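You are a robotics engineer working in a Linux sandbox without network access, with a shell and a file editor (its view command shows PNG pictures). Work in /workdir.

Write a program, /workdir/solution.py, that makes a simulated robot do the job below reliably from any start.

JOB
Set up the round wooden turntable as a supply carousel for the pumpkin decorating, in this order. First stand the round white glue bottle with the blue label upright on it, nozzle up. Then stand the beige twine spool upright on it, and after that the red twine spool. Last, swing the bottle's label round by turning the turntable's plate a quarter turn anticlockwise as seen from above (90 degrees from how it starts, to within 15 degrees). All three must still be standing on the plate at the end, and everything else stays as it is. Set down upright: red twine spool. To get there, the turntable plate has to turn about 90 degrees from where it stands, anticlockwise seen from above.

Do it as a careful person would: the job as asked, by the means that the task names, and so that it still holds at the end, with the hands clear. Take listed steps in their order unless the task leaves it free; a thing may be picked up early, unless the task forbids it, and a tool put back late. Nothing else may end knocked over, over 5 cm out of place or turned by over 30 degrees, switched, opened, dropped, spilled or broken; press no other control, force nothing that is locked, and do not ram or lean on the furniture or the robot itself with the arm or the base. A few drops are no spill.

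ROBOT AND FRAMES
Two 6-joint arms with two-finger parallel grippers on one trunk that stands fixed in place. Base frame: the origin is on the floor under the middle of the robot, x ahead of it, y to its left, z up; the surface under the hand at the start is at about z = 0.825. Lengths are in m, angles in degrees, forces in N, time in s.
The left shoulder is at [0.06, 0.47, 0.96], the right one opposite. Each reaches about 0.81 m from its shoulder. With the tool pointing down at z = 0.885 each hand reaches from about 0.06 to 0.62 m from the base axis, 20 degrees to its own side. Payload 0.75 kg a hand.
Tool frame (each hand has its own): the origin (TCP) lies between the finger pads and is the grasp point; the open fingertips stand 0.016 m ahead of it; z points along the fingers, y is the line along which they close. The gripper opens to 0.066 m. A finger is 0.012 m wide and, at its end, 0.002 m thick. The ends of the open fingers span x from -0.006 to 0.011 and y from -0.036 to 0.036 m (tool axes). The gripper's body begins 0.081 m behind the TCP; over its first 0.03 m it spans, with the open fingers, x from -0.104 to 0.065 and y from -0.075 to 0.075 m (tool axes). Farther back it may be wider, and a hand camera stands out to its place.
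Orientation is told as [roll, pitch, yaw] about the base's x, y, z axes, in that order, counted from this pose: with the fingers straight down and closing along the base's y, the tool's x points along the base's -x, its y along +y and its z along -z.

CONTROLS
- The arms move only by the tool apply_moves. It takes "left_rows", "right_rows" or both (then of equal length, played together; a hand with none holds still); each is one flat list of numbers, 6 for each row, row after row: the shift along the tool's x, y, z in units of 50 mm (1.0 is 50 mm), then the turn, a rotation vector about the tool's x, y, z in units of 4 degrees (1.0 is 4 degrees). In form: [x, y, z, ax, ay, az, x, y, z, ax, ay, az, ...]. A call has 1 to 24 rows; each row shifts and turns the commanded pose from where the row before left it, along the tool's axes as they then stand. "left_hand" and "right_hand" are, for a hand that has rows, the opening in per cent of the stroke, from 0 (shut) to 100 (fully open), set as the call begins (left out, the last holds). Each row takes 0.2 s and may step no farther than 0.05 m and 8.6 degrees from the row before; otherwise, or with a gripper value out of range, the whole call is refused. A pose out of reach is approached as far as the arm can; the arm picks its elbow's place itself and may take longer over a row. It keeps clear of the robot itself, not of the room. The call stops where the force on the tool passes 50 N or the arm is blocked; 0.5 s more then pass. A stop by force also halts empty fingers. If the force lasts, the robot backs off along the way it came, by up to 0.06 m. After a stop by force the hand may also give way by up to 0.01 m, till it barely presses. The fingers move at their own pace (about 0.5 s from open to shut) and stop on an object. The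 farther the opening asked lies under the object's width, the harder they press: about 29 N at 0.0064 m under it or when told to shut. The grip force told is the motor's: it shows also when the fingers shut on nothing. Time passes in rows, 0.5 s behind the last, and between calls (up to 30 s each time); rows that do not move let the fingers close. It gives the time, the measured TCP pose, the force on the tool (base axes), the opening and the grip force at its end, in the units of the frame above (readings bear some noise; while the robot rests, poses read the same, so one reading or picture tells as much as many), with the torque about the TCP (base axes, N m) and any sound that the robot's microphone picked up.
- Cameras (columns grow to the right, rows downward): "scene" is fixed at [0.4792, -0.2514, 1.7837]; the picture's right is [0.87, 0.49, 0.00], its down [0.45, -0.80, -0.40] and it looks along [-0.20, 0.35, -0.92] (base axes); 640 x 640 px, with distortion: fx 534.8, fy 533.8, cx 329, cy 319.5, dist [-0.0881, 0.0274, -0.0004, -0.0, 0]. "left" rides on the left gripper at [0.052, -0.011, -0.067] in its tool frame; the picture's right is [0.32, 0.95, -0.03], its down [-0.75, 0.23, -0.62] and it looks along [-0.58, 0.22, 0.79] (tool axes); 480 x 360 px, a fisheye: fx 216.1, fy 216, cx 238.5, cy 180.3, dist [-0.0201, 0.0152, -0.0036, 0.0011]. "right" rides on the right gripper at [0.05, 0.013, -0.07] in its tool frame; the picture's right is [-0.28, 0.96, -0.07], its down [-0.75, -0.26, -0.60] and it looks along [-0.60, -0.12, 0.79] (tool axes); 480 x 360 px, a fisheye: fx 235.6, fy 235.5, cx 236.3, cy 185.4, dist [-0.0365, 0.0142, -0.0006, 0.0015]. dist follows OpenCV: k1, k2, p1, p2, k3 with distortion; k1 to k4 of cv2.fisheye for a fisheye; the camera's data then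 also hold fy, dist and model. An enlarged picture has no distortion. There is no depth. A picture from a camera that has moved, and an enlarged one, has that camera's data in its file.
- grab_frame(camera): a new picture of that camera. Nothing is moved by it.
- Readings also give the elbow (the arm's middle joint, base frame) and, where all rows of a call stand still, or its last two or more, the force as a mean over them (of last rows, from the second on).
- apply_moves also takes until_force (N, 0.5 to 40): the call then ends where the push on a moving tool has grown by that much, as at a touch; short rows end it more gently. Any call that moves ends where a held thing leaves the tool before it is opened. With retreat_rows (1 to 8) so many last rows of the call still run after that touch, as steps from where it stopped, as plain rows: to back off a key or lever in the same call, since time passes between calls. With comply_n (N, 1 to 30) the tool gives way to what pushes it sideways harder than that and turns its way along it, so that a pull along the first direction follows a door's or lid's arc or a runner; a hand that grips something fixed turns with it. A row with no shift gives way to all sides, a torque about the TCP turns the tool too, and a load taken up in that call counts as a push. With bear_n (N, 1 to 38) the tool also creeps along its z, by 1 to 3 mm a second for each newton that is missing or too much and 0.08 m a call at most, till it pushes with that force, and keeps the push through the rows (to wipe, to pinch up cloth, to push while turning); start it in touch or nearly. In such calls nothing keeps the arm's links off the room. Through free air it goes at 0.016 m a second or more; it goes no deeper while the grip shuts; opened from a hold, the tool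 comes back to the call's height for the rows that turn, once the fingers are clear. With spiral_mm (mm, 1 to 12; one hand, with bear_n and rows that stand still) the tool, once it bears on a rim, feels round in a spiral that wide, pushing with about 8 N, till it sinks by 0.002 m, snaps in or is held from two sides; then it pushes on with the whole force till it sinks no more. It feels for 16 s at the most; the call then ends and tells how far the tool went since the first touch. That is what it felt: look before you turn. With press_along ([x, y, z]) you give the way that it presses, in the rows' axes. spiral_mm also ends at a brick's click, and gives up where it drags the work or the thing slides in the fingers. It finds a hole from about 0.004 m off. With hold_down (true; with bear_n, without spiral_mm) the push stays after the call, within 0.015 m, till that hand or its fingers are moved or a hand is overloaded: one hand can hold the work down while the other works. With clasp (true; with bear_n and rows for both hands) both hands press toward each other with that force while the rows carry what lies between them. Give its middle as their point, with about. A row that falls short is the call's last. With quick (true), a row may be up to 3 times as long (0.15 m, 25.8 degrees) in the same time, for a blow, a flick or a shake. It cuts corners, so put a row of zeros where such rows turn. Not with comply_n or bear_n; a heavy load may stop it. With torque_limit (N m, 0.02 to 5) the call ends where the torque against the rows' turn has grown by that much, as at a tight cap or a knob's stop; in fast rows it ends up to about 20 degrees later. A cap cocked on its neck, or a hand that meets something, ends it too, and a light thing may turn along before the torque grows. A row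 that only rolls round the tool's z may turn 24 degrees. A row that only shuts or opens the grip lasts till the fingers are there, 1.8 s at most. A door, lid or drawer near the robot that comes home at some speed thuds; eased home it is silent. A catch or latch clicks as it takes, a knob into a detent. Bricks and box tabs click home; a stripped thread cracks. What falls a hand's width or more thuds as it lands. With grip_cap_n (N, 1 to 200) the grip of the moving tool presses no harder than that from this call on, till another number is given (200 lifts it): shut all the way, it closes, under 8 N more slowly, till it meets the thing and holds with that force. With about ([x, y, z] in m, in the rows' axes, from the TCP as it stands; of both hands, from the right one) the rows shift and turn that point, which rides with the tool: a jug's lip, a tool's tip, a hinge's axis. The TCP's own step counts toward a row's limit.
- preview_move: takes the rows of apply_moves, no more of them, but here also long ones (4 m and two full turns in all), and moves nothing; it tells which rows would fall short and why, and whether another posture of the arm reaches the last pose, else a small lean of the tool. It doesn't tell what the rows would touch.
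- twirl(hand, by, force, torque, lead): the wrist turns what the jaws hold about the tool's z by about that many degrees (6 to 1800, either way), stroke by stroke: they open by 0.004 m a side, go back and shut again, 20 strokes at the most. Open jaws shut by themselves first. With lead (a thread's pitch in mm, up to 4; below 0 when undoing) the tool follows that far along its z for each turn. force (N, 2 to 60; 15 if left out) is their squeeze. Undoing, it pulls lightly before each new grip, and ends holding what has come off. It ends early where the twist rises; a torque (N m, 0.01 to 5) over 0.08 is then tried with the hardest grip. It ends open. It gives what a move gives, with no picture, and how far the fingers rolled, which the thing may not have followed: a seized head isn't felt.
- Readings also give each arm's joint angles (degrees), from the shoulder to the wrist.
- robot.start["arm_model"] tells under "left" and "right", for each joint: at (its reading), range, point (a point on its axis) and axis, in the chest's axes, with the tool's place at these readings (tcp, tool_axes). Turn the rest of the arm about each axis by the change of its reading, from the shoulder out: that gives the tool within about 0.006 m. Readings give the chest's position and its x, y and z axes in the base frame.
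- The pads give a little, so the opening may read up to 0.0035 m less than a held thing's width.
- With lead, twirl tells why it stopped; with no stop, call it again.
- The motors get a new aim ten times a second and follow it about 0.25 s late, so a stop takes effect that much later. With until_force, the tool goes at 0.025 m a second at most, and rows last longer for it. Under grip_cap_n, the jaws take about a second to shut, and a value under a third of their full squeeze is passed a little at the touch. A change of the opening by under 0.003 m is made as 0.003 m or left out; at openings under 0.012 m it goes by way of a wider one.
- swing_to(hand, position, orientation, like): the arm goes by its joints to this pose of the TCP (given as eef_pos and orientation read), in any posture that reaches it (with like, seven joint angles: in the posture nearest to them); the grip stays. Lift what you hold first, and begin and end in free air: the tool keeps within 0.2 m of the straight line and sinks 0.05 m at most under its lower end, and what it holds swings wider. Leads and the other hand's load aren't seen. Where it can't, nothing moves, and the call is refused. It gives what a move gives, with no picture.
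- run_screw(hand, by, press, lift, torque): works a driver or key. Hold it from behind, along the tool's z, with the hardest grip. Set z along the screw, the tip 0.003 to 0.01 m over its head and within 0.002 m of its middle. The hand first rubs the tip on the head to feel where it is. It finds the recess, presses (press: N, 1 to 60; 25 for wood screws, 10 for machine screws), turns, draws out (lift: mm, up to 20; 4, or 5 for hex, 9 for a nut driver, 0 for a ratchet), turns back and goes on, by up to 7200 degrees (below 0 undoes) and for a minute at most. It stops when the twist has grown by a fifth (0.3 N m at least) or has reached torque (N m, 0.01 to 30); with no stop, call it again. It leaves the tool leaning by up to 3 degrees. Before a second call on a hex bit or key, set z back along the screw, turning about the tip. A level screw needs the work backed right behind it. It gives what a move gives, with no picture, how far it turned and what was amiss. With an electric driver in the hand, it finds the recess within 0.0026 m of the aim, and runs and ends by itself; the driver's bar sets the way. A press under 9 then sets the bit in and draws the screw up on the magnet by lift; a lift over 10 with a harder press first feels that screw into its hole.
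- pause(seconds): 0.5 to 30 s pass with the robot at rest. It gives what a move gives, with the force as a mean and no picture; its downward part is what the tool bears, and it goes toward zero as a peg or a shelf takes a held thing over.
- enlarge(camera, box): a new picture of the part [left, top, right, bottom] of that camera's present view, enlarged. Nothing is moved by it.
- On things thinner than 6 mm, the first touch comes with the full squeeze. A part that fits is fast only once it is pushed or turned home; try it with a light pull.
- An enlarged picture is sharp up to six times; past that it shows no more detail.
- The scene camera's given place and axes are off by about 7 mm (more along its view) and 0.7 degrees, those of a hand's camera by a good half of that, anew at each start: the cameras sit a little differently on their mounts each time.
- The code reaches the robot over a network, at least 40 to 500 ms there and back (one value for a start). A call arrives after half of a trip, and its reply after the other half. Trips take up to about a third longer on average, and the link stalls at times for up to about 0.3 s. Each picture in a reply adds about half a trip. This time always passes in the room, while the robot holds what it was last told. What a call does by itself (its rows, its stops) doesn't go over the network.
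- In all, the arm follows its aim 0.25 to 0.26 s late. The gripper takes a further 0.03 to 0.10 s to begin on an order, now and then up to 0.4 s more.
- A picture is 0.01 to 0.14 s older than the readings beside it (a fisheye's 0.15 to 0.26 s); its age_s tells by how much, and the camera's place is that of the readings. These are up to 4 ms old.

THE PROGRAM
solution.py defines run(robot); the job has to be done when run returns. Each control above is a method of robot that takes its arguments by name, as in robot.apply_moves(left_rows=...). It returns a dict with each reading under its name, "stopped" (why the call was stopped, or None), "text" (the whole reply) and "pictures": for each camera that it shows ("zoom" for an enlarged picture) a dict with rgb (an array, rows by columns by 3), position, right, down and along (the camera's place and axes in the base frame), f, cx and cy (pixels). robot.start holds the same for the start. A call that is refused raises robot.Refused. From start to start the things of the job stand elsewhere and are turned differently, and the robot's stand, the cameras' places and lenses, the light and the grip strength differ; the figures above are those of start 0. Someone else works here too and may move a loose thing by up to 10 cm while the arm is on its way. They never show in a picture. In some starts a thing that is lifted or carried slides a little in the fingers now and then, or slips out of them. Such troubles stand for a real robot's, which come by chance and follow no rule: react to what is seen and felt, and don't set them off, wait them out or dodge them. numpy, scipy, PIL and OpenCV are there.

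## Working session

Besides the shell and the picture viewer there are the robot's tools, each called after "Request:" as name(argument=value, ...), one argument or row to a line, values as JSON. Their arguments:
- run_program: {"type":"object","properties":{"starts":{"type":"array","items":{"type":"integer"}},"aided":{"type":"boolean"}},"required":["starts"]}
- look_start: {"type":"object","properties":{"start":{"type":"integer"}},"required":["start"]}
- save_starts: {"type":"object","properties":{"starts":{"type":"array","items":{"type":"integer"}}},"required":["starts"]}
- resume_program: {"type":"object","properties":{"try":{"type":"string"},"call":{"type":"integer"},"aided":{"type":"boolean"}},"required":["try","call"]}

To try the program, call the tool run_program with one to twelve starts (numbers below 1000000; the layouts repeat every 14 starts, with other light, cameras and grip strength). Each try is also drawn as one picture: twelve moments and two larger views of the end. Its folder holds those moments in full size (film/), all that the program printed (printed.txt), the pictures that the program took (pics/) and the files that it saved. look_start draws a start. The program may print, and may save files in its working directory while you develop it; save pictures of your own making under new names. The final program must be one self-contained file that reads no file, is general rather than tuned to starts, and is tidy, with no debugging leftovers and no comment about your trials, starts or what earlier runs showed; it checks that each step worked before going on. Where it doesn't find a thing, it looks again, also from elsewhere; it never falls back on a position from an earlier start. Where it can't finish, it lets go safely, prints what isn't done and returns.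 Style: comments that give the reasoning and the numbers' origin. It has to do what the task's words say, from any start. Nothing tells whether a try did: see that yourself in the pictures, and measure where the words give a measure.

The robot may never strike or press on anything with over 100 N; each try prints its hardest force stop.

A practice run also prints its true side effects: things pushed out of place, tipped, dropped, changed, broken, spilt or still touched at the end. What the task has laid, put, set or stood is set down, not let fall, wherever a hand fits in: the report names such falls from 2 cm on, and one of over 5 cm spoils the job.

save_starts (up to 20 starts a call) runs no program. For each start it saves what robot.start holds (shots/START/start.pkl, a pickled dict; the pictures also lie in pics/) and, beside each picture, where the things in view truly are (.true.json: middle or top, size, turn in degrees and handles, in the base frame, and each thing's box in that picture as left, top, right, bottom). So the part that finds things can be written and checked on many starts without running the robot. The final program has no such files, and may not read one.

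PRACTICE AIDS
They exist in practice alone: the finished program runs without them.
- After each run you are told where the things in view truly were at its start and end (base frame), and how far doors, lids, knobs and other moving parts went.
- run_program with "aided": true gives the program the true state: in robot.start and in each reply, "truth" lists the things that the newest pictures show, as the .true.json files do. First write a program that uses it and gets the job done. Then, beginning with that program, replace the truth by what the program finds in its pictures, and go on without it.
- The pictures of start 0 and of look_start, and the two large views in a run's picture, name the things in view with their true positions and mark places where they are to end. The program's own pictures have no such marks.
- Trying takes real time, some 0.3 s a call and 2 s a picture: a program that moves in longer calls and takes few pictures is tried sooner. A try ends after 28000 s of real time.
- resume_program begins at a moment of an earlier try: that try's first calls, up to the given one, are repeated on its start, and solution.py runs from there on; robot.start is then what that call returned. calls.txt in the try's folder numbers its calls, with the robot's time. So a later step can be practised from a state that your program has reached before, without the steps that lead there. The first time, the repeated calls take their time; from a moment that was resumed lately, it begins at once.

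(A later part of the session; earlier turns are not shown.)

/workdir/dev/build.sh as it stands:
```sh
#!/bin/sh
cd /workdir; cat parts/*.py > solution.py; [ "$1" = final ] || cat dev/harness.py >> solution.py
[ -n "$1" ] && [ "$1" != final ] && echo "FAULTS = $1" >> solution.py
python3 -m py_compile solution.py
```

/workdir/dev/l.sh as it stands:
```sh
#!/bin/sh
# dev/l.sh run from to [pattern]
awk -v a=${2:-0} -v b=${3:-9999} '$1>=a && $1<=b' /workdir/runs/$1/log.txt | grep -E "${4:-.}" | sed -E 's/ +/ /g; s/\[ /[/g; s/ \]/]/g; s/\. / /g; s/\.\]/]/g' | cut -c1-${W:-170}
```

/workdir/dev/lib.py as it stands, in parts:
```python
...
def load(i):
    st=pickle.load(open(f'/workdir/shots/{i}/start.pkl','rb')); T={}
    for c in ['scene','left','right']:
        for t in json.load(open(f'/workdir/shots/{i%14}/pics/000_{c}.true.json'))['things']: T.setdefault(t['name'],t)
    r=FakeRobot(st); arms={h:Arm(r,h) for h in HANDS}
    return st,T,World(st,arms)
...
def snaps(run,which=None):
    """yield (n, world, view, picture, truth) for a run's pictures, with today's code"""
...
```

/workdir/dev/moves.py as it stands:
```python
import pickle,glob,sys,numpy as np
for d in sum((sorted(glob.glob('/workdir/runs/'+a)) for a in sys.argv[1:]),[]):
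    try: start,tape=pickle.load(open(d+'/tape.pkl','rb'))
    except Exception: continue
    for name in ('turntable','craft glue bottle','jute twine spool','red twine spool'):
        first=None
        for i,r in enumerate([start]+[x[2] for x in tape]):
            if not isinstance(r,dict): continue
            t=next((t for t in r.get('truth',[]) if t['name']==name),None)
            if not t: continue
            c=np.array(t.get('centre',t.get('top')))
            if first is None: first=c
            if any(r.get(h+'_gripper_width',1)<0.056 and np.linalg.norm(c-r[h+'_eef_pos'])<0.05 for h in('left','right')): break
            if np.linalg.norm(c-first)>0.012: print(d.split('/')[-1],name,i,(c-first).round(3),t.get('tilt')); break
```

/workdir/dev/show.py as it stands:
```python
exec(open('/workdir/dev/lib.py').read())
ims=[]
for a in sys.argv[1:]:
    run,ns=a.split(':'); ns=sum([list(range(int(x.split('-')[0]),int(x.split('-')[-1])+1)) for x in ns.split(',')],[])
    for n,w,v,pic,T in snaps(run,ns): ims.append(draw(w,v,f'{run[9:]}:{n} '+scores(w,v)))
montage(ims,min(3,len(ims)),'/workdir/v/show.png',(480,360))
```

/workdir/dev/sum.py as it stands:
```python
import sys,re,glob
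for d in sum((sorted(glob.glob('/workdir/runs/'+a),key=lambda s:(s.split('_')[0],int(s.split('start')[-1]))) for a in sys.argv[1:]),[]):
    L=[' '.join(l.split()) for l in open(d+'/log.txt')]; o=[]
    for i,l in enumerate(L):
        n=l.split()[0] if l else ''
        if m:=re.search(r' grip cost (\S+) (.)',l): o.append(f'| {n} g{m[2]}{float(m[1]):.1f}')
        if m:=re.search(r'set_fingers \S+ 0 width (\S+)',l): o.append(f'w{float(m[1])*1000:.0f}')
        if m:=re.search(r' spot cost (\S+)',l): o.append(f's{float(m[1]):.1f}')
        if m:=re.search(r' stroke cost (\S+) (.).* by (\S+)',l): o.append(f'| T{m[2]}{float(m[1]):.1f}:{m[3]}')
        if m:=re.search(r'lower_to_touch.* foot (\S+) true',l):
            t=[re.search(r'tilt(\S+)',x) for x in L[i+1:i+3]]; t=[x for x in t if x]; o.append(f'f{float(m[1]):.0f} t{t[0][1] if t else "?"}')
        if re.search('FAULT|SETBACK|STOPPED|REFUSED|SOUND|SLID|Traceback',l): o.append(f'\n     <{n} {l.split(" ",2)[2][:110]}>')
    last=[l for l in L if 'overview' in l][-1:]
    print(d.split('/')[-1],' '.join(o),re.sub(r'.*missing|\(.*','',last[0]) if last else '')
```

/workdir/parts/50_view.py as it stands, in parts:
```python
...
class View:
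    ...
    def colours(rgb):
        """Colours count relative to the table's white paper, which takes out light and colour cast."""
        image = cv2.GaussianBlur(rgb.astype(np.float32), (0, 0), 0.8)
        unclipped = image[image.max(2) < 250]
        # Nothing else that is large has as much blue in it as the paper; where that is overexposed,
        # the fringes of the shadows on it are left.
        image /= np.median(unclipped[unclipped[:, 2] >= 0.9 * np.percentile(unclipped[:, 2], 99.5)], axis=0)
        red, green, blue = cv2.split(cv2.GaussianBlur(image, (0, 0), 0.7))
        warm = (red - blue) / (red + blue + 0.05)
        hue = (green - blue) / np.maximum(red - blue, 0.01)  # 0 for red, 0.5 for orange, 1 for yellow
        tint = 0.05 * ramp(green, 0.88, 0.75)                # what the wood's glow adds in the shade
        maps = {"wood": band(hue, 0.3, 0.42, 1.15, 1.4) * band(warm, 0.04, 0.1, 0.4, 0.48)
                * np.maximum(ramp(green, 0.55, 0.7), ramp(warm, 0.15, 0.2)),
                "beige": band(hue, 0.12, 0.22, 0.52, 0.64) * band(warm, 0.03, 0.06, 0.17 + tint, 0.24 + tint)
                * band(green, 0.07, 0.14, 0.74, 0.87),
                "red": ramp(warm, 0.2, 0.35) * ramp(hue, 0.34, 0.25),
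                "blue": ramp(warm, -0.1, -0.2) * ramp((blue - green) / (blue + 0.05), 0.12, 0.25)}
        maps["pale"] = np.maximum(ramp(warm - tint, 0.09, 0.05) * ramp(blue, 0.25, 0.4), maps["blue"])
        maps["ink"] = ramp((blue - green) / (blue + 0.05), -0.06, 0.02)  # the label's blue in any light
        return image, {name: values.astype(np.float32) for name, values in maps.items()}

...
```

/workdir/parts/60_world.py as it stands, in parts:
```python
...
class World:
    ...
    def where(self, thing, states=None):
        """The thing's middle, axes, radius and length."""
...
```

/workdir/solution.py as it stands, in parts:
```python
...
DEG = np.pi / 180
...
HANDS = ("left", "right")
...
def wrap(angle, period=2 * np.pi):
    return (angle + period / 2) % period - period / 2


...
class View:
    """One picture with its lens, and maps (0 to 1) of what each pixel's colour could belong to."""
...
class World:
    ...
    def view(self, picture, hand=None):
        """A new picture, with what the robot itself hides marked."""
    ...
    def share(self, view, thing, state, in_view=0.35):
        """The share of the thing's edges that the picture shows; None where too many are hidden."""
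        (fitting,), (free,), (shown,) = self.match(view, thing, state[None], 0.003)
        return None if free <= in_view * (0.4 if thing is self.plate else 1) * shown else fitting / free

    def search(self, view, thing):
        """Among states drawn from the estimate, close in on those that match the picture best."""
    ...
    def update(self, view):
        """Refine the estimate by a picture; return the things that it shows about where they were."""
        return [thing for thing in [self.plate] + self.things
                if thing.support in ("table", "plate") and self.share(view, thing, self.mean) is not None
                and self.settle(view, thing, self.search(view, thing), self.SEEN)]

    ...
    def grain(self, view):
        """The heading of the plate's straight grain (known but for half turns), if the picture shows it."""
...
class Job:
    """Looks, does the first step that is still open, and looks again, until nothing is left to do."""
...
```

Request:
run_program(
  starts=[27,41,55,69,83,97,111,125],
  aided=true,
)

```text
start 27: the program ran to its end; ended at 236 s after 146 calls; force stops 0; side effects: none; picture: runs/018_start27/film.png
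truly, at the start (base frame, m): craft glue bottle middle [0.147, 0.982, 0.785], turned -5.0 degrees; turntable top [0.348, 0.888, 0.801], turned -91.0 degrees; jute twine spool middle [0.509, 0.799, 0.804], turned -109.0 degrees; red twine spool middle [0.19, 1.115, 0.804], turned 154.0 degrees; turntable plate middle [0.348, 0.888, 0.792], turned to 0.0 degrees (shut 0.0, open 360.0); glue tip cap middle [0.154, 1.052, 0.785], turned -5.0 degrees; green senecio sprig middle [0.034, 1.089, 0.772], turned -5.0 degrees
truly, at the end (base frame, m): craft glue bottle middle [0.292, 0.952, 0.875], turned 44.0 degrees; turntable top [0.348, 0.888, 0.801], turned -3.0 degrees; jute twine spool middle [0.32, 0.811, 0.843], turned 56.0 degrees; red twine spool middle [0.428, 0.909, 0.843], turned -142.0 degrees; turntable plate middle [0.348, 0.888, 0.792], turned to 88.2 degrees (shut 0.0, open 360.0)
truly, parts that move: turntable plate turns from 0 (shut) to 360 (open) degrees: 0 at the start, -2.9 to 96.9 on the way, 88.2 at the end
Done: all three stand on the plate, which is turned by 88 degrees.

start 41: the program ran to its end; ended at 237 s after 152 calls; force stops 0; side effects: none; picture: runs/018_start41/film.png
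truly, at the start (base frame, m): craft glue bottle middle [0.147, 0.982, 0.785], turned -5.0 degrees; turntable top [0.348, 0.888, 0.801], turned -91.0 degrees; jute twine spool middle [0.509, 0.799, 0.804], turned -109.0 degrees; red twine spool middle [0.19, 1.115, 0.804], turned 154.0 degrees; turntable plate middle [0.348, 0.888, 0.792], turned to 0.0 degrees (shut 0.0, open 360.0); glue tip cap middle [0.154, 1.052, 0.785], turned -5.0 degrees; green senecio sprig middle [0.034, 1.089, 0.772], turned -5.0 degrees; green senecio sprig middle [0.119, 1.144, 0.772], turned -37.0 degrees; green senecio sprig middle [0.027, 1.127, 0.774], turned -5.0 degrees; watch chain sprig middle [-0.044, 1.078, 0.769], turned -40.0 degrees; watch chain sprig middle [0.012, 1.134, 0.78], turned -5.0 degrees; green senecio sprig middle [0.042, 1.155, 0.772], turned -5.0 degrees
truly, at the end (base frame, m): craft glue bottle middle [0.28, 0.933, 0.875], turned 46.0 degrees; turntable top [0.348, 0.888, 0.801], turned -4.0 degrees; jute twine spool middle [0.422, 0.925, 0.843], turned -16.0 degrees; red twine spool middle [0.34, 0.806, 0.843], turned -136.0 degrees; turntable plate middle [0.348, 0.888, 0.792], turned to 87.4 degrees (shut 0.0, open 360.0)
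truly, parts that move: turntable plate turns from 0 (shut) to 360 (open) degrees: 0 at the start, 0 to 97 on the way, 87.4 at the end
Setback: the beige spool has been moved.
Done: all three stand on the plate, which is turned by 87 degrees.

start 55: the program ran to its end; ended at 271 s after 148 calls; force stops 0; side effects: none; picture: runs/018_start55/film.png
truly, at the start (base frame, m): craft glue bottle middle [0.147, 0.982, 0.785], turned -5.0 degrees; turntable top [0.348, 0.888, 0.801], turned -91.0 degrees; jute twine spool middle [0.509, 0.799, 0.804], turned -109.0 degrees; red twine spool middle [0.19, 1.115, 0.804], turned 154.0 degrees; turntable plate middle [0.348, 0.888, 0.792], turned to 0.0 degrees (shut 0.0, open 360.0); glue tip cap middle [0.154, 1.052, 0.785], turned -5.0 degrees; green senecio sprig middle [0.034, 1.089, 0.772], turned -5.0 degrees; green senecio sprig middle [0.119, 1.144, 0.772], turned -37.0 degrees; green senecio sprig middle [0.027, 1.127, 0.774], turned -5.0 degrees; watch chain sprig middle [-0.044, 1.078, 0.769], turned -40.0 degrees; watch chain sprig middle [0.012, 1.134, 0.78], turned -5.0 degrees; green senecio sprig middle [0.042, 1.155, 0.772], turned -5.0 degrees
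truly, at the end (base frame, m): craft glue bottle middle [0.244, 0.875, 0.875], turned 64.0 degrees; turntable top [0.348, 0.888, 0.801], turned 1.0 degrees; jute twine spool middle [0.376, 0.946, 0.843], turned 52.0 degrees; red twine spool middle [0.385, 0.813, 0.843], turned -132.0 degrees; turntable plate middle [0.348, 0.888, 0.792], turned to 92.5 degrees (shut 0.0, open 360.0)
truly, parts that move: turntable plate turns from 0 (shut) to 360 (open) degrees: 0 at the start, -0.8 to 102.9 on the way, 92.5 at the end
Done: all three stand on the plate, which is turned by 92 degrees.

start 69: the program ran to its end; ended at 279 s after 152 calls; force stops 0; side effects: none; picture: runs/018_start69/film.png
truly, at the start (base frame, m): craft glue bottle middle [0.147, 0.982, 0.785], turned -5.0 degrees; turntable top [0.348, 0.888, 0.801], turned -91.0 degrees; jute twine spool middle [0.509, 0.799, 0.804], turned -109.0 degrees; red twine spool middle [0.19, 1.115, 0.804], turned 154.0 degrees; turntable plate middle [0.348, 0.888, 0.792], turned to 0.0 degrees (shut 0.0, open 360.0); glue tip cap middle [0.154, 1.052, 0.785], turned -5.0 degrees; green senecio sprig middle [0.034, 1.089, 0.772], turned -5.0 degrees; green senecio sprig middle [0.119, 1.144, 0.772], turned -37.0 degrees; green senecio sprig middle [0.027, 1.127, 0.774], turned -5.0 degrees; watch chain sprig middle [-0.044, 1.078, 0.769], turned -40.0 degrees
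truly, at the end (base frame, m): craft glue bottle middle [0.294, 0.948, 0.875], turned 46.0 degrees; turntable top [0.348, 0.888, 0.801], turned -4.0 degrees; jute twine spool middle [0.428, 0.904, 0.843], turned -5.0 degrees; red twine spool middle [0.321, 0.811, 0.843], turned -138.0 degrees; turntable plate middle [0.348, 0.888, 0.792], turned to 87.2 degrees (shut 0.0, open 360.0)
truly, parts that move: turntable plate turns from 0 (shut) to 360 (open) degrees: 0 at the start, -0.4 to 97 on the way, 87.2 at the end
Setback: the beige spool has been moved.
Done: all three stand on the plate, which is turned by 88 degrees.

start 83: the program ran to its end; ended at 221 s after 129 calls; force stops 0; side effects: none; picture: runs/018_start83/film.png
truly, at the start (base frame, m): craft glue bottle middle [0.147, 0.982, 0.785], turned -5.0 degrees; turntable top [0.348, 0.888, 0.801], turned -91.0 degrees; jute twine spool middle [0.509, 0.799, 0.804], turned -109.0 degrees; red twine spool middle [0.19, 1.116, 0.804], turned 154.0 degrees; turntable plate middle [0.348, 0.888, 0.792], turned to 0.0 degrees (shut 0.0, open 360.0)
truly, at the end (base frame, m): craft glue bottle middle [0.274, 0.923, 0.875], turned 53.0 degrees; turntable top [0.348, 0.888, 0.801], turned 3.0 degrees; jute twine spool middle [0.414, 0.933, 0.843], turned 42.0 degrees; red twine spool middle [0.352, 0.806, 0.843], turned -133.0 degrees; turntable plate middle [0.348, 0.888, 0.792], turned to 94.7 degrees (shut 0.0, open 360.0)
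truly, parts that move: turntable plate turns from 0 (shut) to 360 (open) degrees: 0 at the start, -0.2 to 95.4 on the way, 94.7 at the end
Done: all three stand on the plate, which is turned by 95 degrees.

start 97: the program ran to its end; ended at 269 s after 173 calls; force stops 0; side effects: none; picture: runs/018_start97/film.png
truly, at the start (base frame, m): craft glue bottle middle [0.147, 0.982, 0.785], turned -5.0 degrees; turntable top [0.348, 0.888, 0.801], turned -91.0 degrees; jute twine spool middle [0.509, 0.799, 0.804], turned -109.0 degrees; red twine spool middle [0.19, 1.116, 0.804], turned 154.0 degrees; turntable plate middle [0.348, 0.888, 0.792], turned to 0.0 degrees (shut 0.0, open 360.0); glue tip cap middle [0.153, 1.052, 0.785], turned -5.0 degrees; green senecio sprig middle [0.033, 1.089, 0.772], turned -5.0 degrees; green senecio sprig middle [0.119, 1.144, 0.772], turned -37.0 degrees; green senecio sprig middle [0.027, 1.127, 0.774], turned -5.0 degrees
truly, at the end (base frame, m): craft glue bottle middle [0.297, 0.956, 0.875], turned 40.0 degrees; turntable top [0.348, 0.888, 0.801], turned -8.0 degrees; jute twine spool middle [0.429, 0.897, 0.843], turned 40.0 degrees; red twine spool middle [0.312, 0.815, 0.843], turned -141.0 degrees; turntable plate middle [0.348, 0.888, 0.792], turned to 83.7 degrees (shut 0.0, open 360.0)
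truly, parts that move: turntable plate turns from 0 (shut) to 360 (open) degrees: 0 at the start, -0.3 to 93 on the way, 83.7 at the end
Done: all three stand on the plate, which is turned by 89 degrees.

start 111: the program ran to its end; ended at 252 s after 144 calls; force stops 0; side effects: none; picture: runs/018_start111/film.png
truly, at the start (base frame, m): craft glue bottle middle [0.147, 0.982, 0.785], turned -5.0 degrees; turntable top [0.348, 0.888, 0.801], turned -91.0 degrees; jute twine spool middle [0.509, 0.799, 0.804], turned -109.0 degrees; red twine spool middle [0.19, 1.115, 0.804], turned 154.0 degrees; turntable plate middle [0.348, 0.888, 0.792], turned to 0.0 degrees (shut 0.0, open 360.0); glue tip cap middle [0.154, 1.052, 0.785], turned -5.0 degrees; green senecio sprig middle [0.034, 1.089, 0.772], turned -5.0 degrees; green senecio sprig middle [0.119, 1.144, 0.772], turned -37.0 degrees; green senecio sprig middle [0.027, 1.127, 0.774], turned -5.0 degrees; watch chain sprig middle [-0.044, 1.078, 0.769], turned -40.0 degrees; watch chain sprig middle [0.012, 1.134, 0.78], turned -5.0 degrees; green senecio sprig middle [0.042, 1.155, 0.772], turned -5.0 degrees
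truly, at the end (base frame, m): craft glue bottle middle [0.291, 0.944, 0.875], turned 48.0 degrees; turntable top [0.348, 0.888, 0.801], turned -2.0 degrees; jute twine spool middle [0.325, 0.808, 0.843], turned 63.0 degrees; red twine spool middle [0.428, 0.907, 0.843], turned -150.0 degrees; turntable plate middle [0.348, 0.888, 0.792], turned to 88.9 degrees (shut 0.0, open 360.0)
truly, parts that move: turntable plate turns from 0 (shut) to 360 (open) degrees: 0 at the start, -2 to 97.7 on the way, 88.9 at the end
Done: all three stand on the plate, which is turned by 89 degrees.

start 125: the program ran to its end; ended at 236 s after 143 calls; force stops 0; side effects: none; picture: runs/018_start125/film.png
truly, at the start (base frame, m): craft glue bottle middle [0.147, 0.982, 0.785], turned -5.0 degrees; turntable top [0.348, 0.888, 0.801], turned -91.0 degrees; jute twine spool middle [0.509, 0.799, 0.804], turned -109.0 degrees; red twine spool middle [0.19, 1.115, 0.804], turned 154.0 degrees; turntable plate middle [0.348, 0.888, 0.792], turned to 0.0 degrees (shut 0.0, open 360.0); glue tip cap middle [0.154, 1.052, 0.785], turned -5.0 degrees; green senecio sprig middle [0.034, 1.089, 0.772], turned -5.0 degrees; green senecio sprig middle [0.119, 1.144, 0.772], turned -37.0 degrees; green senecio sprig middle [0.027, 1.127, 0.774], turned -5.0 degrees; watch chain sprig middle [-0.044, 1.078, 0.769], turned -40.0 degrees; watch chain sprig middle [0.012, 1.134, 0.78], turned -5.0 degrees; green senecio sprig middle [0.042, 1.155, 0.772], turned -5.0 degrees
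truly, at the end (base frame, m): craft glue bottle middle [0.29, 0.949, 0.875], turned 43.0 degrees; turntable top [0.348, 0.888, 0.801], turned -4.0 degrees; jute twine spool middle [0.428, 0.899, 0.843], turned 40.0 degrees; red twine spool middle [0.321, 0.805, 0.843], turned -133.0 degrees; turntable plate middle [0.348, 0.888, 0.792], turned to 87.5 degrees (shut 0.0, open 360.0)
truly, parts that move: turntable plate turns from 0 (shut) to 360 (open) degrees: 0 at the start, 0 to 98.9 on the way, 87.5 at the end
Done: all three stand on the plate, which is turned by 88 degrees.
```

```bash
cd /workdir && python3 dev/sum.py '018*' | cut -c1-220 | uniq -f1 | head -50; python3 dev/moves.py '018*'
```

```text
018_start27 | 10 gl1.5 w42 s0.2 f-1 t0.1/1 | 44 gl0.4 w46 s0.0 f-0 t1.2/1 | 78 gl0.3 w45 s0.0 f-2 t0.8/0 | Tl0.6:95 w0 | Tl0.1:-7 w0  [] turned 88.4 true 88.2
018_start41 | 10 gl1.3 w40 s0.1 f-2 t0.3/0 | 44 gl0.5 
     <47 SETBACK pick_up the beige spool has been moved> | 54 gl0.2 w44 s0.0 f1 t1.0/1 | 87 gl0.2 w44 s0.0 f5 t0.7/2 | Tl0.9:94 w0 | Tl0.0:-7 w0  [] turned 87.5 true 87.4
018_start55 | 10 gl1.5 w44 
     <23 follow_slide 0.54->0.91 SLID glu:le[11. 3.3 19.5] tilt88.1/90 in[ 23.5 -1. 12.1 0.5 -93.7] w0.0435> s0.0 f-24 t0.5/3 | 50 gl0.4 w42 
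     <64 follow_slide 0.77->0.96 SLID bei:le[ 22.5 -20.2 10.7] tilt2.2/0 in[ -5.7 -0. 12.1 -1.3 -163.3] w0.0415> s0.0 f0 t0.6/4 | 83 gl0.4 w45 s0.0 f9 t1.7/2 | Tl0.9:95 w0 | Tl0.0:-11 w0  [] turned 91.9 true 92.5
018_start69 | 10 gl1.4 w41 s0.1 f-0 t0.5/1 | 44 gl0.4 
     <47 SETBACK pick_up the beige spool has been moved> | 54 gl0.2 w45 s0.0 f1 t1.0/0 | 87 gl0.3 w44 
     <100 follow_slide 0.53->0.88 SLID red:le[ 1.6 2.8 -1.2] tilt4.6/4 in[ 11.6 0.1 18.6 -1. -154.5] w0.0439> s0.0 f1 t1.5/1 | Tl0.7:95 w0 | Tl0.1:-7 w0  [] turned 87.6 true 87.2
018_start83 | 9 gl1.3 w43 s0.1 f-0 t0.4/1 | 44 gl0.4 w45 s0.0 f-0 t0.8/0 | 78 gl0.3 w44 s0.0 f2 t1.3/1 | Tl0.9:94 w0  [] turned 95.2 true 94.7
018_start97 | 21 gl1.2 w41 s0.1 f-1 t0.9/1 | 61 gl0.4 w46 s0.0 f-0 t0.3/1 | 97 gl0.2 w44 s0.0 f-1 t1.5/2 | Tl0.4:89 w0 | Tl0.1:-8 w0  [] turned 89.3 true 83.7
018_start111 | 10 gl1.4 w42 s0.2 f-2 t0.4/1 | 44 gl0.4 w46 s0.0 f0 t0.7/1 | 77 gl0.2 w44 s0.0 f-0 t1.3/1 | Tl0.9:93 w0 | Tl0.1:-8 w0  [] turned 89.1 true 88.9
018_start125 | 10 gl1.3 w41 s0.1 f-0 t0.3/1 | 44 gl0.4 w46 s0.0 f0 t0.5/1 | 77 gl0.3 w44 s0.1 f0 t0.5/0 | Tl0.9:94 w0 | Tl0.1:-10 w0  [] turned 87.9 true 87.5
018_start41 jute twine spool 45 [0.038 0.032 0.   ] 0
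018_start69 jute twine spool 45 [ 0.091 -0.027  0.   ] 0
```

```bash
cd /workdir && dev/l.sh 018_start97 0 22 "update|find|overview" | cut -c1-170; dev/l.sh 018_start97 23 200 "overview"; echo; dev/l.sh 018_start55 0 44 "update|find|overview|slide|touch" | cut -c1-170; dev/l.sh 018_start55 112 140 | cut -c1-150
```

```text
 6 13.3 update scene [- - - -] 
 6 13.3 find scene False [- - - -] tur:lost 
 6 13.3 find scene False [- - - -] glu:lost 
 6 13.3 find scene False [- - - -] bei:lost 
 6 13.3 find scene False [- - - -] red:lost 
 9 19.5 update left [- - - -] 
 9 19.5 find left True [0.97 - - -] tur:te[-44.9 -49.3 37.9] 
 9 19.5 find left True [0.97 0.67 - -] glu:tLe[-14.3 -39.5 34.3] (2.2s)
 9 19.5 find left False [0.97 0.67 - -] bei:lost 
 9 19.5 find left True [0.97 0.68 - 0.99] red:te[-24.7 -65.8 26.5] 
 12 29.4 update left [0.99 0.25 - 1.00] tur:te[-8.5 -5.8 4.8] red:te[-10.5 -15.8 4.2] 
 12 29.4 find left False [0.99 0.25 - 1.00] bei:lost 
 15 33.4 update left [1.00 0.33 - 1.00] tur:te[-7.6 -4.1 2.5] red:te[-10.1 -12.5 2] 
 15 33.4 find left False [1.00 0.33 - 1.00] bei:lost 
 18 38.2 update left [1.00 0.57 - 0.99] tur:te[-5.3 -2.5 4] glu:tLe[-2.3 11.6 3.6] red:te[-8.4 -10.5 3.1] 
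 18 38.2 find left True [1.00 0.57 0.99 0.99] bei:te[-15.1 -3.6 4.8] 
 18 38.2 overview missing [] turned 0.0 true 0.0 (6.8s)
 21 44.2 update left [0.99 0.45 - 1.00] tur:te[-5.1 -2.6 3.5] red:te[-8.3 -10.5 2.6] 
 21 44.2 find left True [0.99 0.89 - 1.00] glu:tLe[-6.1 -8.2 2.9] (2.4s)
 58 104.6 overview missing [] turned 6.1 true 0.7 (2.2s)
 94 154.8 overview missing [] turned 7.2 true 2.1 (2.1s)
131 203.9 overview missing [] turned 5.1 true -0.3 (2.1s)
155 242.6 overview missing [] turned 97.8 true 92.4 (2.1s)
173 269.1 overview missing [] turned 89.3 true 83.7 

 6 14.5 update scene [- - - -] 
 6 14.5 find scene True [1.00 - - -] tur:te[6.6 5.3 15.2] 
 6 14.5 find scene True [1.00 0.91 - -] glu:tLe[6.4 6.6 7.3] (2.5s)
 6 14.5 find scene True [1.00 0.91 0.86 -] bei:te[4 8.1 15.3] 
 6 14.5 find scene True [1.00 0.91 0.86 1.00] red:te[4.3 3.6 12.4] 
 6 14.5 overview missing [] turned 0.0 true 0.0 (3.5s)
 10 26.7 update left [0.51 0.91 - 0.90] tur:te[-11.7 16.2 63.2] glu:tLe[-4.1 12.6 62] red:te[-6.9 8.5 58.7] 
 13 33.0 update left [0.56 0.65 - 0.03] tur:te[-9.3 10.5 46.4] glu:tLe[0.3 6.8 44.5] 
 16 37.4 update left [0.04 0.89 - 0.60] glu:tLe[-2.2 12.3 36.2] red:te[-7.2 10.3 33.1] 
 19 41.9 update left [- 0.67 - 0.00] glu:tLe[2.6 4.3 38.3] 
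 23 48.0 follow_slide 0.54->0.91 SLID glu:le[11 3.3 19.5] tilt88.1/90 in[23.5 -1 12.1 0.5 -93.7] w0.0435 
 23 48.0 update left [0.61 0.91 - -] tur:te[-5 8.4 42.5] 
 26 57.9 update scene [0.83 0.00 0.83 1.00] tur:te[-5.8 8.3 43.5] bei:te[-7.8 14 45.5] red:te[-7.4 6.2 37.2] 
 28 60.3 follow_slide 0.88->0.88 glu:le[43.2 -30.9 15.3] tilt1.0/4 in[23.5 -1 12.1 0.5 -93.7] w0.0435 
 28 60.3 update left [- 0.88 - -] 
 40 74.6 lower_to_touch [376.7 955.6 916.6] F[-3.8 -10.6 10.3] foot -23.6 true [0.801, 0.951] [0.348, 0.888, 0.801] 
 42 76.0 follow_slide 0.87->0.87 glu:le[47.6 -30.8 16] tilt0.5/3 in[23.5 -1 12.1 0.5 -93.7] w0.0433 
 42 76.0 update left [-0.05 0.87 - -] 
113 208.3 update left [0.98 0.88 - 0.99] tur:te[19.4 -7.7 -3.2] glu:pe[21.3 -3.9 -3.5] red:pe[18.7 -6.3 -5.4] 
114 211.3 set_fingers left 0 width 0.0 
115 213.0 line left [324 761.1 829.8] d[2.3 -1.5 -0.8] F[0.1 1.2 6.7] q[-51.8 21.3 105.7 3.7 56.9 34.4] 
122 220.6 lower_to_touch [328.5 759.6 808.6] F[-5.3 -6 18] foot 
130 235.9 line left [488.2 849.9 875.4] d[-0.3 2.6 2.5] F[13.6 12.5 -3.4] q[-45.9 54.1 35.4 3.6 93.7 40.9] 
131 237.8 set_fingers left 100 width 0.066 
132 242.6 swing left q[18.9 -23.4 104.4 5 103.3 -4] d[0.1 0.3 -0.3 0 0.1 0.1] 
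133 242.6 update scene [0.99 1.00 0.67 1.00] tur:te[18.9 -7.2 -3.3] glu:pe[16.5 -5.8 -3.4] bei:pe[20.2 -4.6 -7.9] red:pe[19.6 -7.7 -5.6] 
133 242.6 overview missing [] turned 100.6 true 101.4 
133 242.6 turn_plate -10.561938
133 242.6 stroke cost 0.00 left bearing 280 z[14.6 13.1 -53.8] by -11 
134 248.4 swing left q[-45.3 11.6 111.1 3.4 41.2 -0.7] d[-0.1 -0.1 -0 0.1 0.6 -0.5] 
136 249.7 update left [0.99 0.90 - 0.95] tur:te[19.1 -6.9 -4.5] glu:pe[16.3 -6.2 -4.3] red:pe[20.2 -8.1 -6] 
137 252.7 set_fingers left 0 width 0.0 
138 254.4 line left [385.1 752 827.5] d[-1.2 -0.1 1.4] F[1.1 2.5 6.8] q[-44.7 17.4 115.3 2.7 30.4 0.6] 
```

```bash
cd /workdir && python3 dev/show.py 018_start97:6,7 018_start55:6,10
```

```text
(no output)
```

View /workdir/v/show.png

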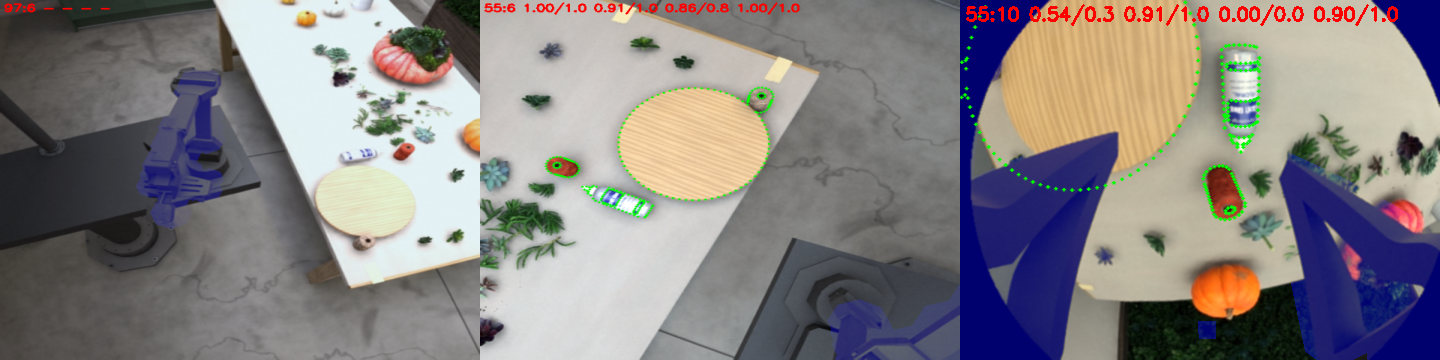

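```bash
cd /workdir && python3 - <<'EOF'
import glob,re,numpy as np
for d in sorted(glob.glob('runs/01[0-8]_*/log.txt')):
    v=[(int(l.split()[0]),m[1][0],float(m[2])) for l in open(d) if (m:=re.search(r'update (\w+) \[(-?\d\.\d+)',l))]
    low=[f'{n}{c}:{x}' for n,c,x in v if x<0.8]
    if low: print(d[5:-8],len(v),' '.join(low[:9]),len(low))
EOF
cat > dev/maps.py <<'EOF'
import sys,pickle
sys.path.insert(0,'/workdir')
from solution import *
rows=[]
for a in sys.argv[2:]:
    r,ns=a.split(':');start,tape=pickle.load(open(f'/workdir/runs/{r}/tape.pkl','rb'))
    for n in ns.split(','):
        p=list(tape[int(n)-1][2]['pictures'].values())[0];v=View(p)
        print(a,(p['rgb'].reshape(-1,3).mean(0)/v.image.reshape(-1,3).mean(0)).round())
        im=[np.clip(v.image*200,0,255)]+[np.dstack([v.maps[k]*255]*3) for k in sys.argv[1].split(',')]
        rows.append(np.vstack([cv2.resize(x.astype(np.uint8),(320,240),interpolation=cv2.INTER_AREA) for x in im]))
cv2.imwrite('/workdir/v/show.png',np.hstack(rows)[...,::-1])
EOF
python3 dev/maps.py wood 018_start55:10,13 018_start97:6 012_start12:31
```

```text
010_start1 22 9l:0.74 1
010_start13 26 8s:0.73 26l:0.77 2
010_start2 40 27s:-0.01 28s:-0.0 54s:-0.0 71s:0.0 72s:-0.0 96s:0.0 112s:0.0 113s:0.0 137s:0.0 15
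010_start9 25 21l:0.77 35l:0.41 70r:0.75 3
011_start11 22 8l:0.5 11l:0.72 21l:0.76 3
011_start12 22 8l:0.55 11l:0.75 21l:0.62 33l:0.69 41r:0.46 44r:0.72 50r:0.06 54r:0.79 58r:0.57 10
011_start5 24 50r:0.79 1
011_start6 22 8l:0.68 1
011_start7 23 43r:-0.06 46r:0.41 49r:0.32 52r:0.76 56r:0.06 60r:0.18 68r:0.43 92l:0.66 129r:0.35 9
011_start8 20 8l:0.74 1
012_start12 26 8l:0.52 11l:0.77 21l:0.64 28s:0.6 31l:0.58 66r:0.62 69r:0.75 77r:0.69 81r:0.42 9
012_start16 23 8l:0.62 21l:0.79 51r:0.77 3
012_start18 23 53r:0.53 1
012_start19 22 50r:0.73 1
012_start20 22 42r:0.74 51r:0.77 2
012_start21 20 56r:0.79 1
012_start23 22 51r:0.78 1
012_start24 20 42r:0.67 45r:0.76 55r:0.39 3
014_start25 29 88r:0.66 97r:0.76 2
014_start29 28 48r:0.79 51r:0.54 58r:0.23 105l:0.0 4
017_start31 29 47r:0.61 91r:0.77 2
017_start33 44 52r:0.73 198l:0.58 2
018_start111 22 69l:0.79 1
018_start125 18 10l:0.51 1
018_start41 27 13l:0.62 23l:0.76 2
018_start55 25 10l:0.51 13l:0.56 16l:0.04 23l:0.61 42l:-0.05 60l:0.11 83l:0.6 7
018_start69 25 47l:0.76 1
018_start83 21 23l:0.78 1
018_start97 35 54s:0.7 55s:0.37 70l:0.79 90s:0.79 91s:0.4 112s:0.76 128s:0.47 152s:0.44 8
018_start55:10,13 [162. 178. 198.]
018_start55:10,13 [172. 191. 209.]
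018_start97:6 [240. 226. 223.]
012_start12:31 [220. 203. 227.]
```

View /workdir/v/show.png

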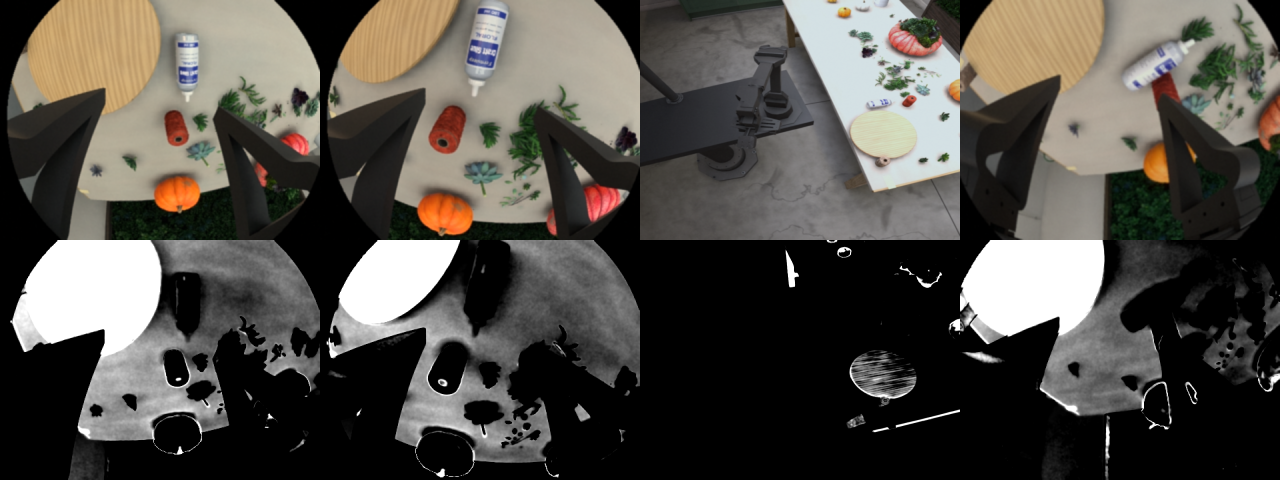

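```bash
cd /workdir && cat dev/show.py | head -30; cat > dev/t18.py <<'EOF'
# shares and grain at the logged states, for the present colour maps
import sys,glob,pickle
sys.path.insert(0,'/workdir')
from multiprocessing import Pool
from solution import *
class Rb:
    def __init__(s,st): s.start=st
def load(d):
    start,tape=pickle.load(open(d+'/tape.pkl','rb')); snaps=pickle.load(open(d+'/snaps.pkl','rb'))
    j=Job(Rb(start)); w=j.world; w.tips_seen=set(HANDS); T={t['name']:t for t in start['truth']};k=0
    for s in snaps:
        for x in tape[k:s['n']]:
            if isinstance(x[2],dict): T.update({t['name']:t for t in x[2].get('truth',[])})
        k=s['n']
        w.mean,w.cov=s['mean'].copy(),s['cov'].copy()
        for t,x in zip([w.plate]+w.things,s['sup']): t.support,t.lying=x
        for h,a in w.arms.items(): a.joints,a.width=s['arms'][h]
        p=list(tape[s['n']-1][2]['pictures'].values())[0]
        v=w.view(p,None if s['cam']=='scene' else s['cam']); w.mean,w.cov=s['mean'].copy(),s['cov'].copy()
        yield s,w,v,T
def f(d):
    o=[]
    for s,w,v,T in load(d):
        sh=[(t.support and w.share(v,t,w.mean)) for t in [w.plate]+w.things]
        g=w.grain(v) if w.plate.support else None
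        if isinstance(g,tuple): g=g[0] if g[1] else None
        o.append((d.split('/')[-1],s['n'],s['cam'],[np.nan if x is None else x for x in sh],np.nan if g is None else wrap(g-T['turntable']['yaw']*DEG,np.pi/2)/DEG))
    return o
if __name__=='__main__':
    R=sum(Pool(2).map(f,[d for d in sorted(glob.glob('/workdir/runs/0[1-9]*')) if glob.glob(d+'/snaps.pkl') and '015' not in d]),[])
    pickle.dump(R,open(f'/tmp/{sys.argv[1]}.pkl','wb'));S=np.array([r[3] for r in R])
    print(len(R),np.nanmean(S,0).round(3),[(S<x).sum(0) for x in (.8,.6,.5)])
    for c in ('scene','hand'):
        G=np.array([r[4] for r in R if (r[2]=='scene')==(c=='scene')]);print(c,np.isfinite(G).sum(),len(G),np.nanpercentile(G,[0,1,10,50,90,99,100]).round(1))
EOF
time python3 dev/t18.py a; python3 -c "
import pickle
print([(r[1],r[2][0],round(float(r[4]),1)) for r in pickle.load(open('/tmp/a.pkl','rb')) if r[0]=='018_start97' and r[4]==r[4]])"
```

```text
exec(open('/workdir/dev/lib.py').read())
ims=[]
for a in sys.argv[1:]:
    run,ns=a.split(':'); ns=sum([list(range(int(x.split('-')[0]),int(x.split('-')[-1])+1)) for x in ns.split(',')],[])
    for n,w,v,pic,T in snaps(run,ns): ims.append(draw(w,v,f'{run[9:]}:{n} '+scores(w,v)))
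montage(ims,min(3,len(ims)),'/workdir/v/show.png',(480,360))
1475 [0.943 0.849 0.875 0.961] [array([ 98, 210, 160,  55]), array([47, 40, 52, 15]), array([36, 25, 28,  7])]
scene 382 407 [-4.8 -4.7 -4.4 -3.8 -3.2 -2.6 -1.9]
hand 486 1068 [-11.1  -7.   -4.8  -3.8  -2.9  -1.3   5.9]
[(9, 'l', -8.4), (12, 'l', -1.8), (15, 'l', -3.4), (18, 'l', -3.7), (21, 'l', -2.8), (38, 's', -3.4), (58, 'l', -3.3), (61, 'l', -3.2), (76, 's', -2.7), (78, 'l', -3.3), (86, 'l', -4.0), (94, 'l', -4.1), (97, 'l', -4.3), (112, 's', -3.9), (114, 'l', -4.6), (123, 'l', -3.2), (131, 'l', -3.3), (134, 'l', -3.5), (155, 'l', -3.6), (158, 'l', -3.1), (173, 's', -3.1)]
real	0m41.633s
user	1m9.973s
sys	0m3.810s
```

```bash
cd /workdir && python3 - <<'EOF'
p='parts/50_view.py'; s=open(p).read()
a=s.index('        unclipped = image['); b=s.index('        red, green, blue = cv2.split')
s=s[:a]+'''        unclipped = image[image.max(2) < 250]
        # Only the bottle has more blue in it than the paper, and that is too narrow to outlast the
        # opening. Where the paper is overexposed, the fringes of the shadows on it are left.
        broad = cv2.morphologyEx(image[..., 2], cv2.MORPH_OPEN, np.ones((31, 31)))
        paper = min(np.percentile(broad, 99), np.percentile(unclipped[:, 2], 99.5))
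        white = np.median(unclipped[np.abs(unclipped[:, 2] / paper - 0.96) < 0.06], axis=0)
        # A clipped channel is taken to be as strong as the strongest.
        image = np.where(image < 250, image / white, (image / white).max(2, keepdims=True))
'''+s[b:]
open(p,'w').write(s)
EOF
dev/build.sh; python3 dev/t18.py b; cat > dev/cmp.py <<'EOF'
import pickle,sys,numpy as np
A,B=(pickle.load(open(f'/tmp/{x}.pkl','rb')) for x in sys.argv[1:3])
print('worse:',' '.join(f"{a[0]}:{a[1]}{a[2][0]}#{k}:{a[3][k]:.2f}>{b[3][k]:.2f}" for a,b in zip(A,B) for k in range(4) if b[3][k]<a[3][k]-.15 and b[3][k]<.7)[:1500])
print('low plate:',' '.join(f"{b[0]}:{b[1]}{b[2][0]}:{b[3][0]:.2f}" for b in B if b[3][0]<.7)[:1500])
EOF
python3 dev/cmp.py a b
```

```text
1475 [0.948 0.851 0.861 0.96 ] [array([ 81, 204, 178,  57]), array([41, 43, 57, 15]), array([34, 27, 35,  7])]
scene 386 407 [-4.8 -4.7 -4.4 -3.8 -3.1 -2.6 -1.9]
hand 484 1068 [-11.1  -6.9  -4.8  -3.8  -2.9  -1.5   5.8]
worse: 010_start13:8s#2:0.81>0.64 011_start12:47r#2:0.80>0.63 011_start5:54r#2:0.80>0.50 011_start5:58r#2:0.87>0.62 012_start21:49r#2:0.91>0.31 014_start26:44r#2:0.85>0.61 014_start27:99l#0:1.00>0.00 014_start27:99l#1:0.89>0.47 014_start27:99l#2:0.81>0.16 014_start29:97l#2:0.85>0.31 016_start27:35l#0:1.00>0.00 016_start27:35l#1:0.91>0.12 016_start27:138l#0:1.00>0.00 016_start27:138l#1:0.87>0.59 017_start33:159l#0:0.95>0.00 017_start33:177l#0:1.00>0.00 017_start33:198l#0:0.58>0.00 018_start111:110l#2:0.94>0.64 018_start125:61l#0:1.00>0.47 018_start125:61l#2:0.93>0.03 018_start125:69l#2:0.87>0.06 018_start125:109l#0:1.00>0.10 018_start125:109l#2:0.95>0.00 018_start27:53l#0:1.00>0.48 018_start27:53l#2:0.86>0.03 018_start27:112l#0:1.00>0.67 018_start27:112l#2:0.91>0.02 018_start55:68l#2:1.00>0.69
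low plate: 010_start2:27s:-0.01 010_start2:28s:-0.00 010_start2:54s:-0.00 010_start2:71s:0.00 010_start2:72s:-0.00 010_start2:96s:0.00 010_start2:112s:0.00 010_start2:113s:0.00 010_start2:137s:0.00 010_start2:153s:0.00 010_start2:154s:0.00 010_start2:177s:0.00 010_start2:178s:0.00 010_start2:198s:0.00 010_start2:199s:0.00 010_start9:35l:0.42 011_start12:33l:0.69 011_start12:50r:0.06 011_start12:54r:0.69 011_start7:43r:-0.01 011_start7:49r:0.64 011_start7:52r:0.67 011_start7:56r:0.36 011_start7:60r:0.64 011_start7:92l:0.67 012_start12:77r:0.69 012_start18:53r:0.56 012_start24:42r:0.67 012_start24:55r:0.41 014_start25:88r:0.66 014_start27:99l:0.00 014_start29:51r:0.54 014_start29:58r:0.23 014_start29:105l:0.00 016_start27:35l:0.00 016_start27:138l:0.00 017_start31:47r:0.70 017_start33:159l:0.00 017_start33:177l:0.00 017_start33:198l:0.00 018_start125:61l:0.47 018_start125:109l:0.10 018_start27:53l:0.48 018_start27:112l:0.67 018_start55:13l:0.55 018_start55:16l:0.11 018_start55:23l:0.64 018_start55:42l:-0.05 018_start55:60l:0.13 018_start55:83l:0.60 018_start97:55s:0.56 018_start97:91s:0.57 018_start97:128s:0.57 018_start97:152s:0.59
```

```bash
cd /workdir && python3 - <<'EOF'
p='parts/50_view.py'; s=open(p).read()
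a=s.index('        # Only the bottle has more'); b=s.index('        # A clipped channel')
s=s[:a]+'''        # Only the bottle, which is far smaller, has more blue in it than the paper, by up to a fifth. Where
        # the paper is overexposed the fringes of its shadows are left, and the wood comes closer to them.
        least = 0.8 if unclipped.size > 0.99 * image.size else 0.9
        white = np.median(unclipped[unclipped[:, 2] >= least * np.percentile(unclipped[:, 2], 99.5)], axis=0)
'''+s[b:]
open(p,'w').write(s)
EOF
dev/build.sh; python3 dev/t18.py c; python3 dev/cmp.py a c | head -1; python3 dev/maps.py wood 011_start12:50 011_start7:43,56 012_start24:55 010_start2:27
```

```text
1475 [0.953 0.853 0.859 0.96 ] [array([ 75, 198, 191,  56]), array([33, 40, 60, 15]), array([26, 25, 40,  7])]
scene 387 407 [-4.8 -4.7 -4.4 -3.8 -3.1 -2.6 -1.9]
hand 489 1068 [-11.1  -6.9  -4.8  -3.8  -2.9  -1.7   5.9]
worse: 010_start13:57s#2:0.81>0.61 011_start5:54r#2:0.80>0.49 011_start5:58r#2:0.87>0.38 011_start5:66r#2:0.85>0.32 012_start18:43r#2:0.91>0.61 012_start18:57r#0:1.00>0.63 012_start18:57r#2:0.93>0.16 012_start20:42r#0:0.74>0.38 012_start20:42r#2:0.96>0.50 012_start20:45r#0:0.89>0.63 012_start20:48r#0:0.89>0.64 012_start20:51r#0:0.77>0.50 012_start20:55r#0:0.84>0.66 012_start21:49r#2:0.91>0.45 012_start21:52r#2:0.88>0.38 012_start21:68r#2:0.90>0.47 012_start23:55r#2:0.97>0.57 012_start23:95l#2:0.91>0.26 012_start23:103l#2:0.93>0.48 014_start26:44r#2:0.85>0.29 014_start26:68r#2:1.00>0.28 014_start27:70l#2:0.87>0.40 014_start29:89l#2:0.96>0.66 017_start33:198l#0:0.58>0.00
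011_start12:50 [244. 217. 199.]
011_start7:43,56 [235. 232. 227.]
011_start7:43,56 [234. 224. 211.]
012_start24:55 [232. 231. 228.]
010_start2:27 [233. 234. 233.]
```

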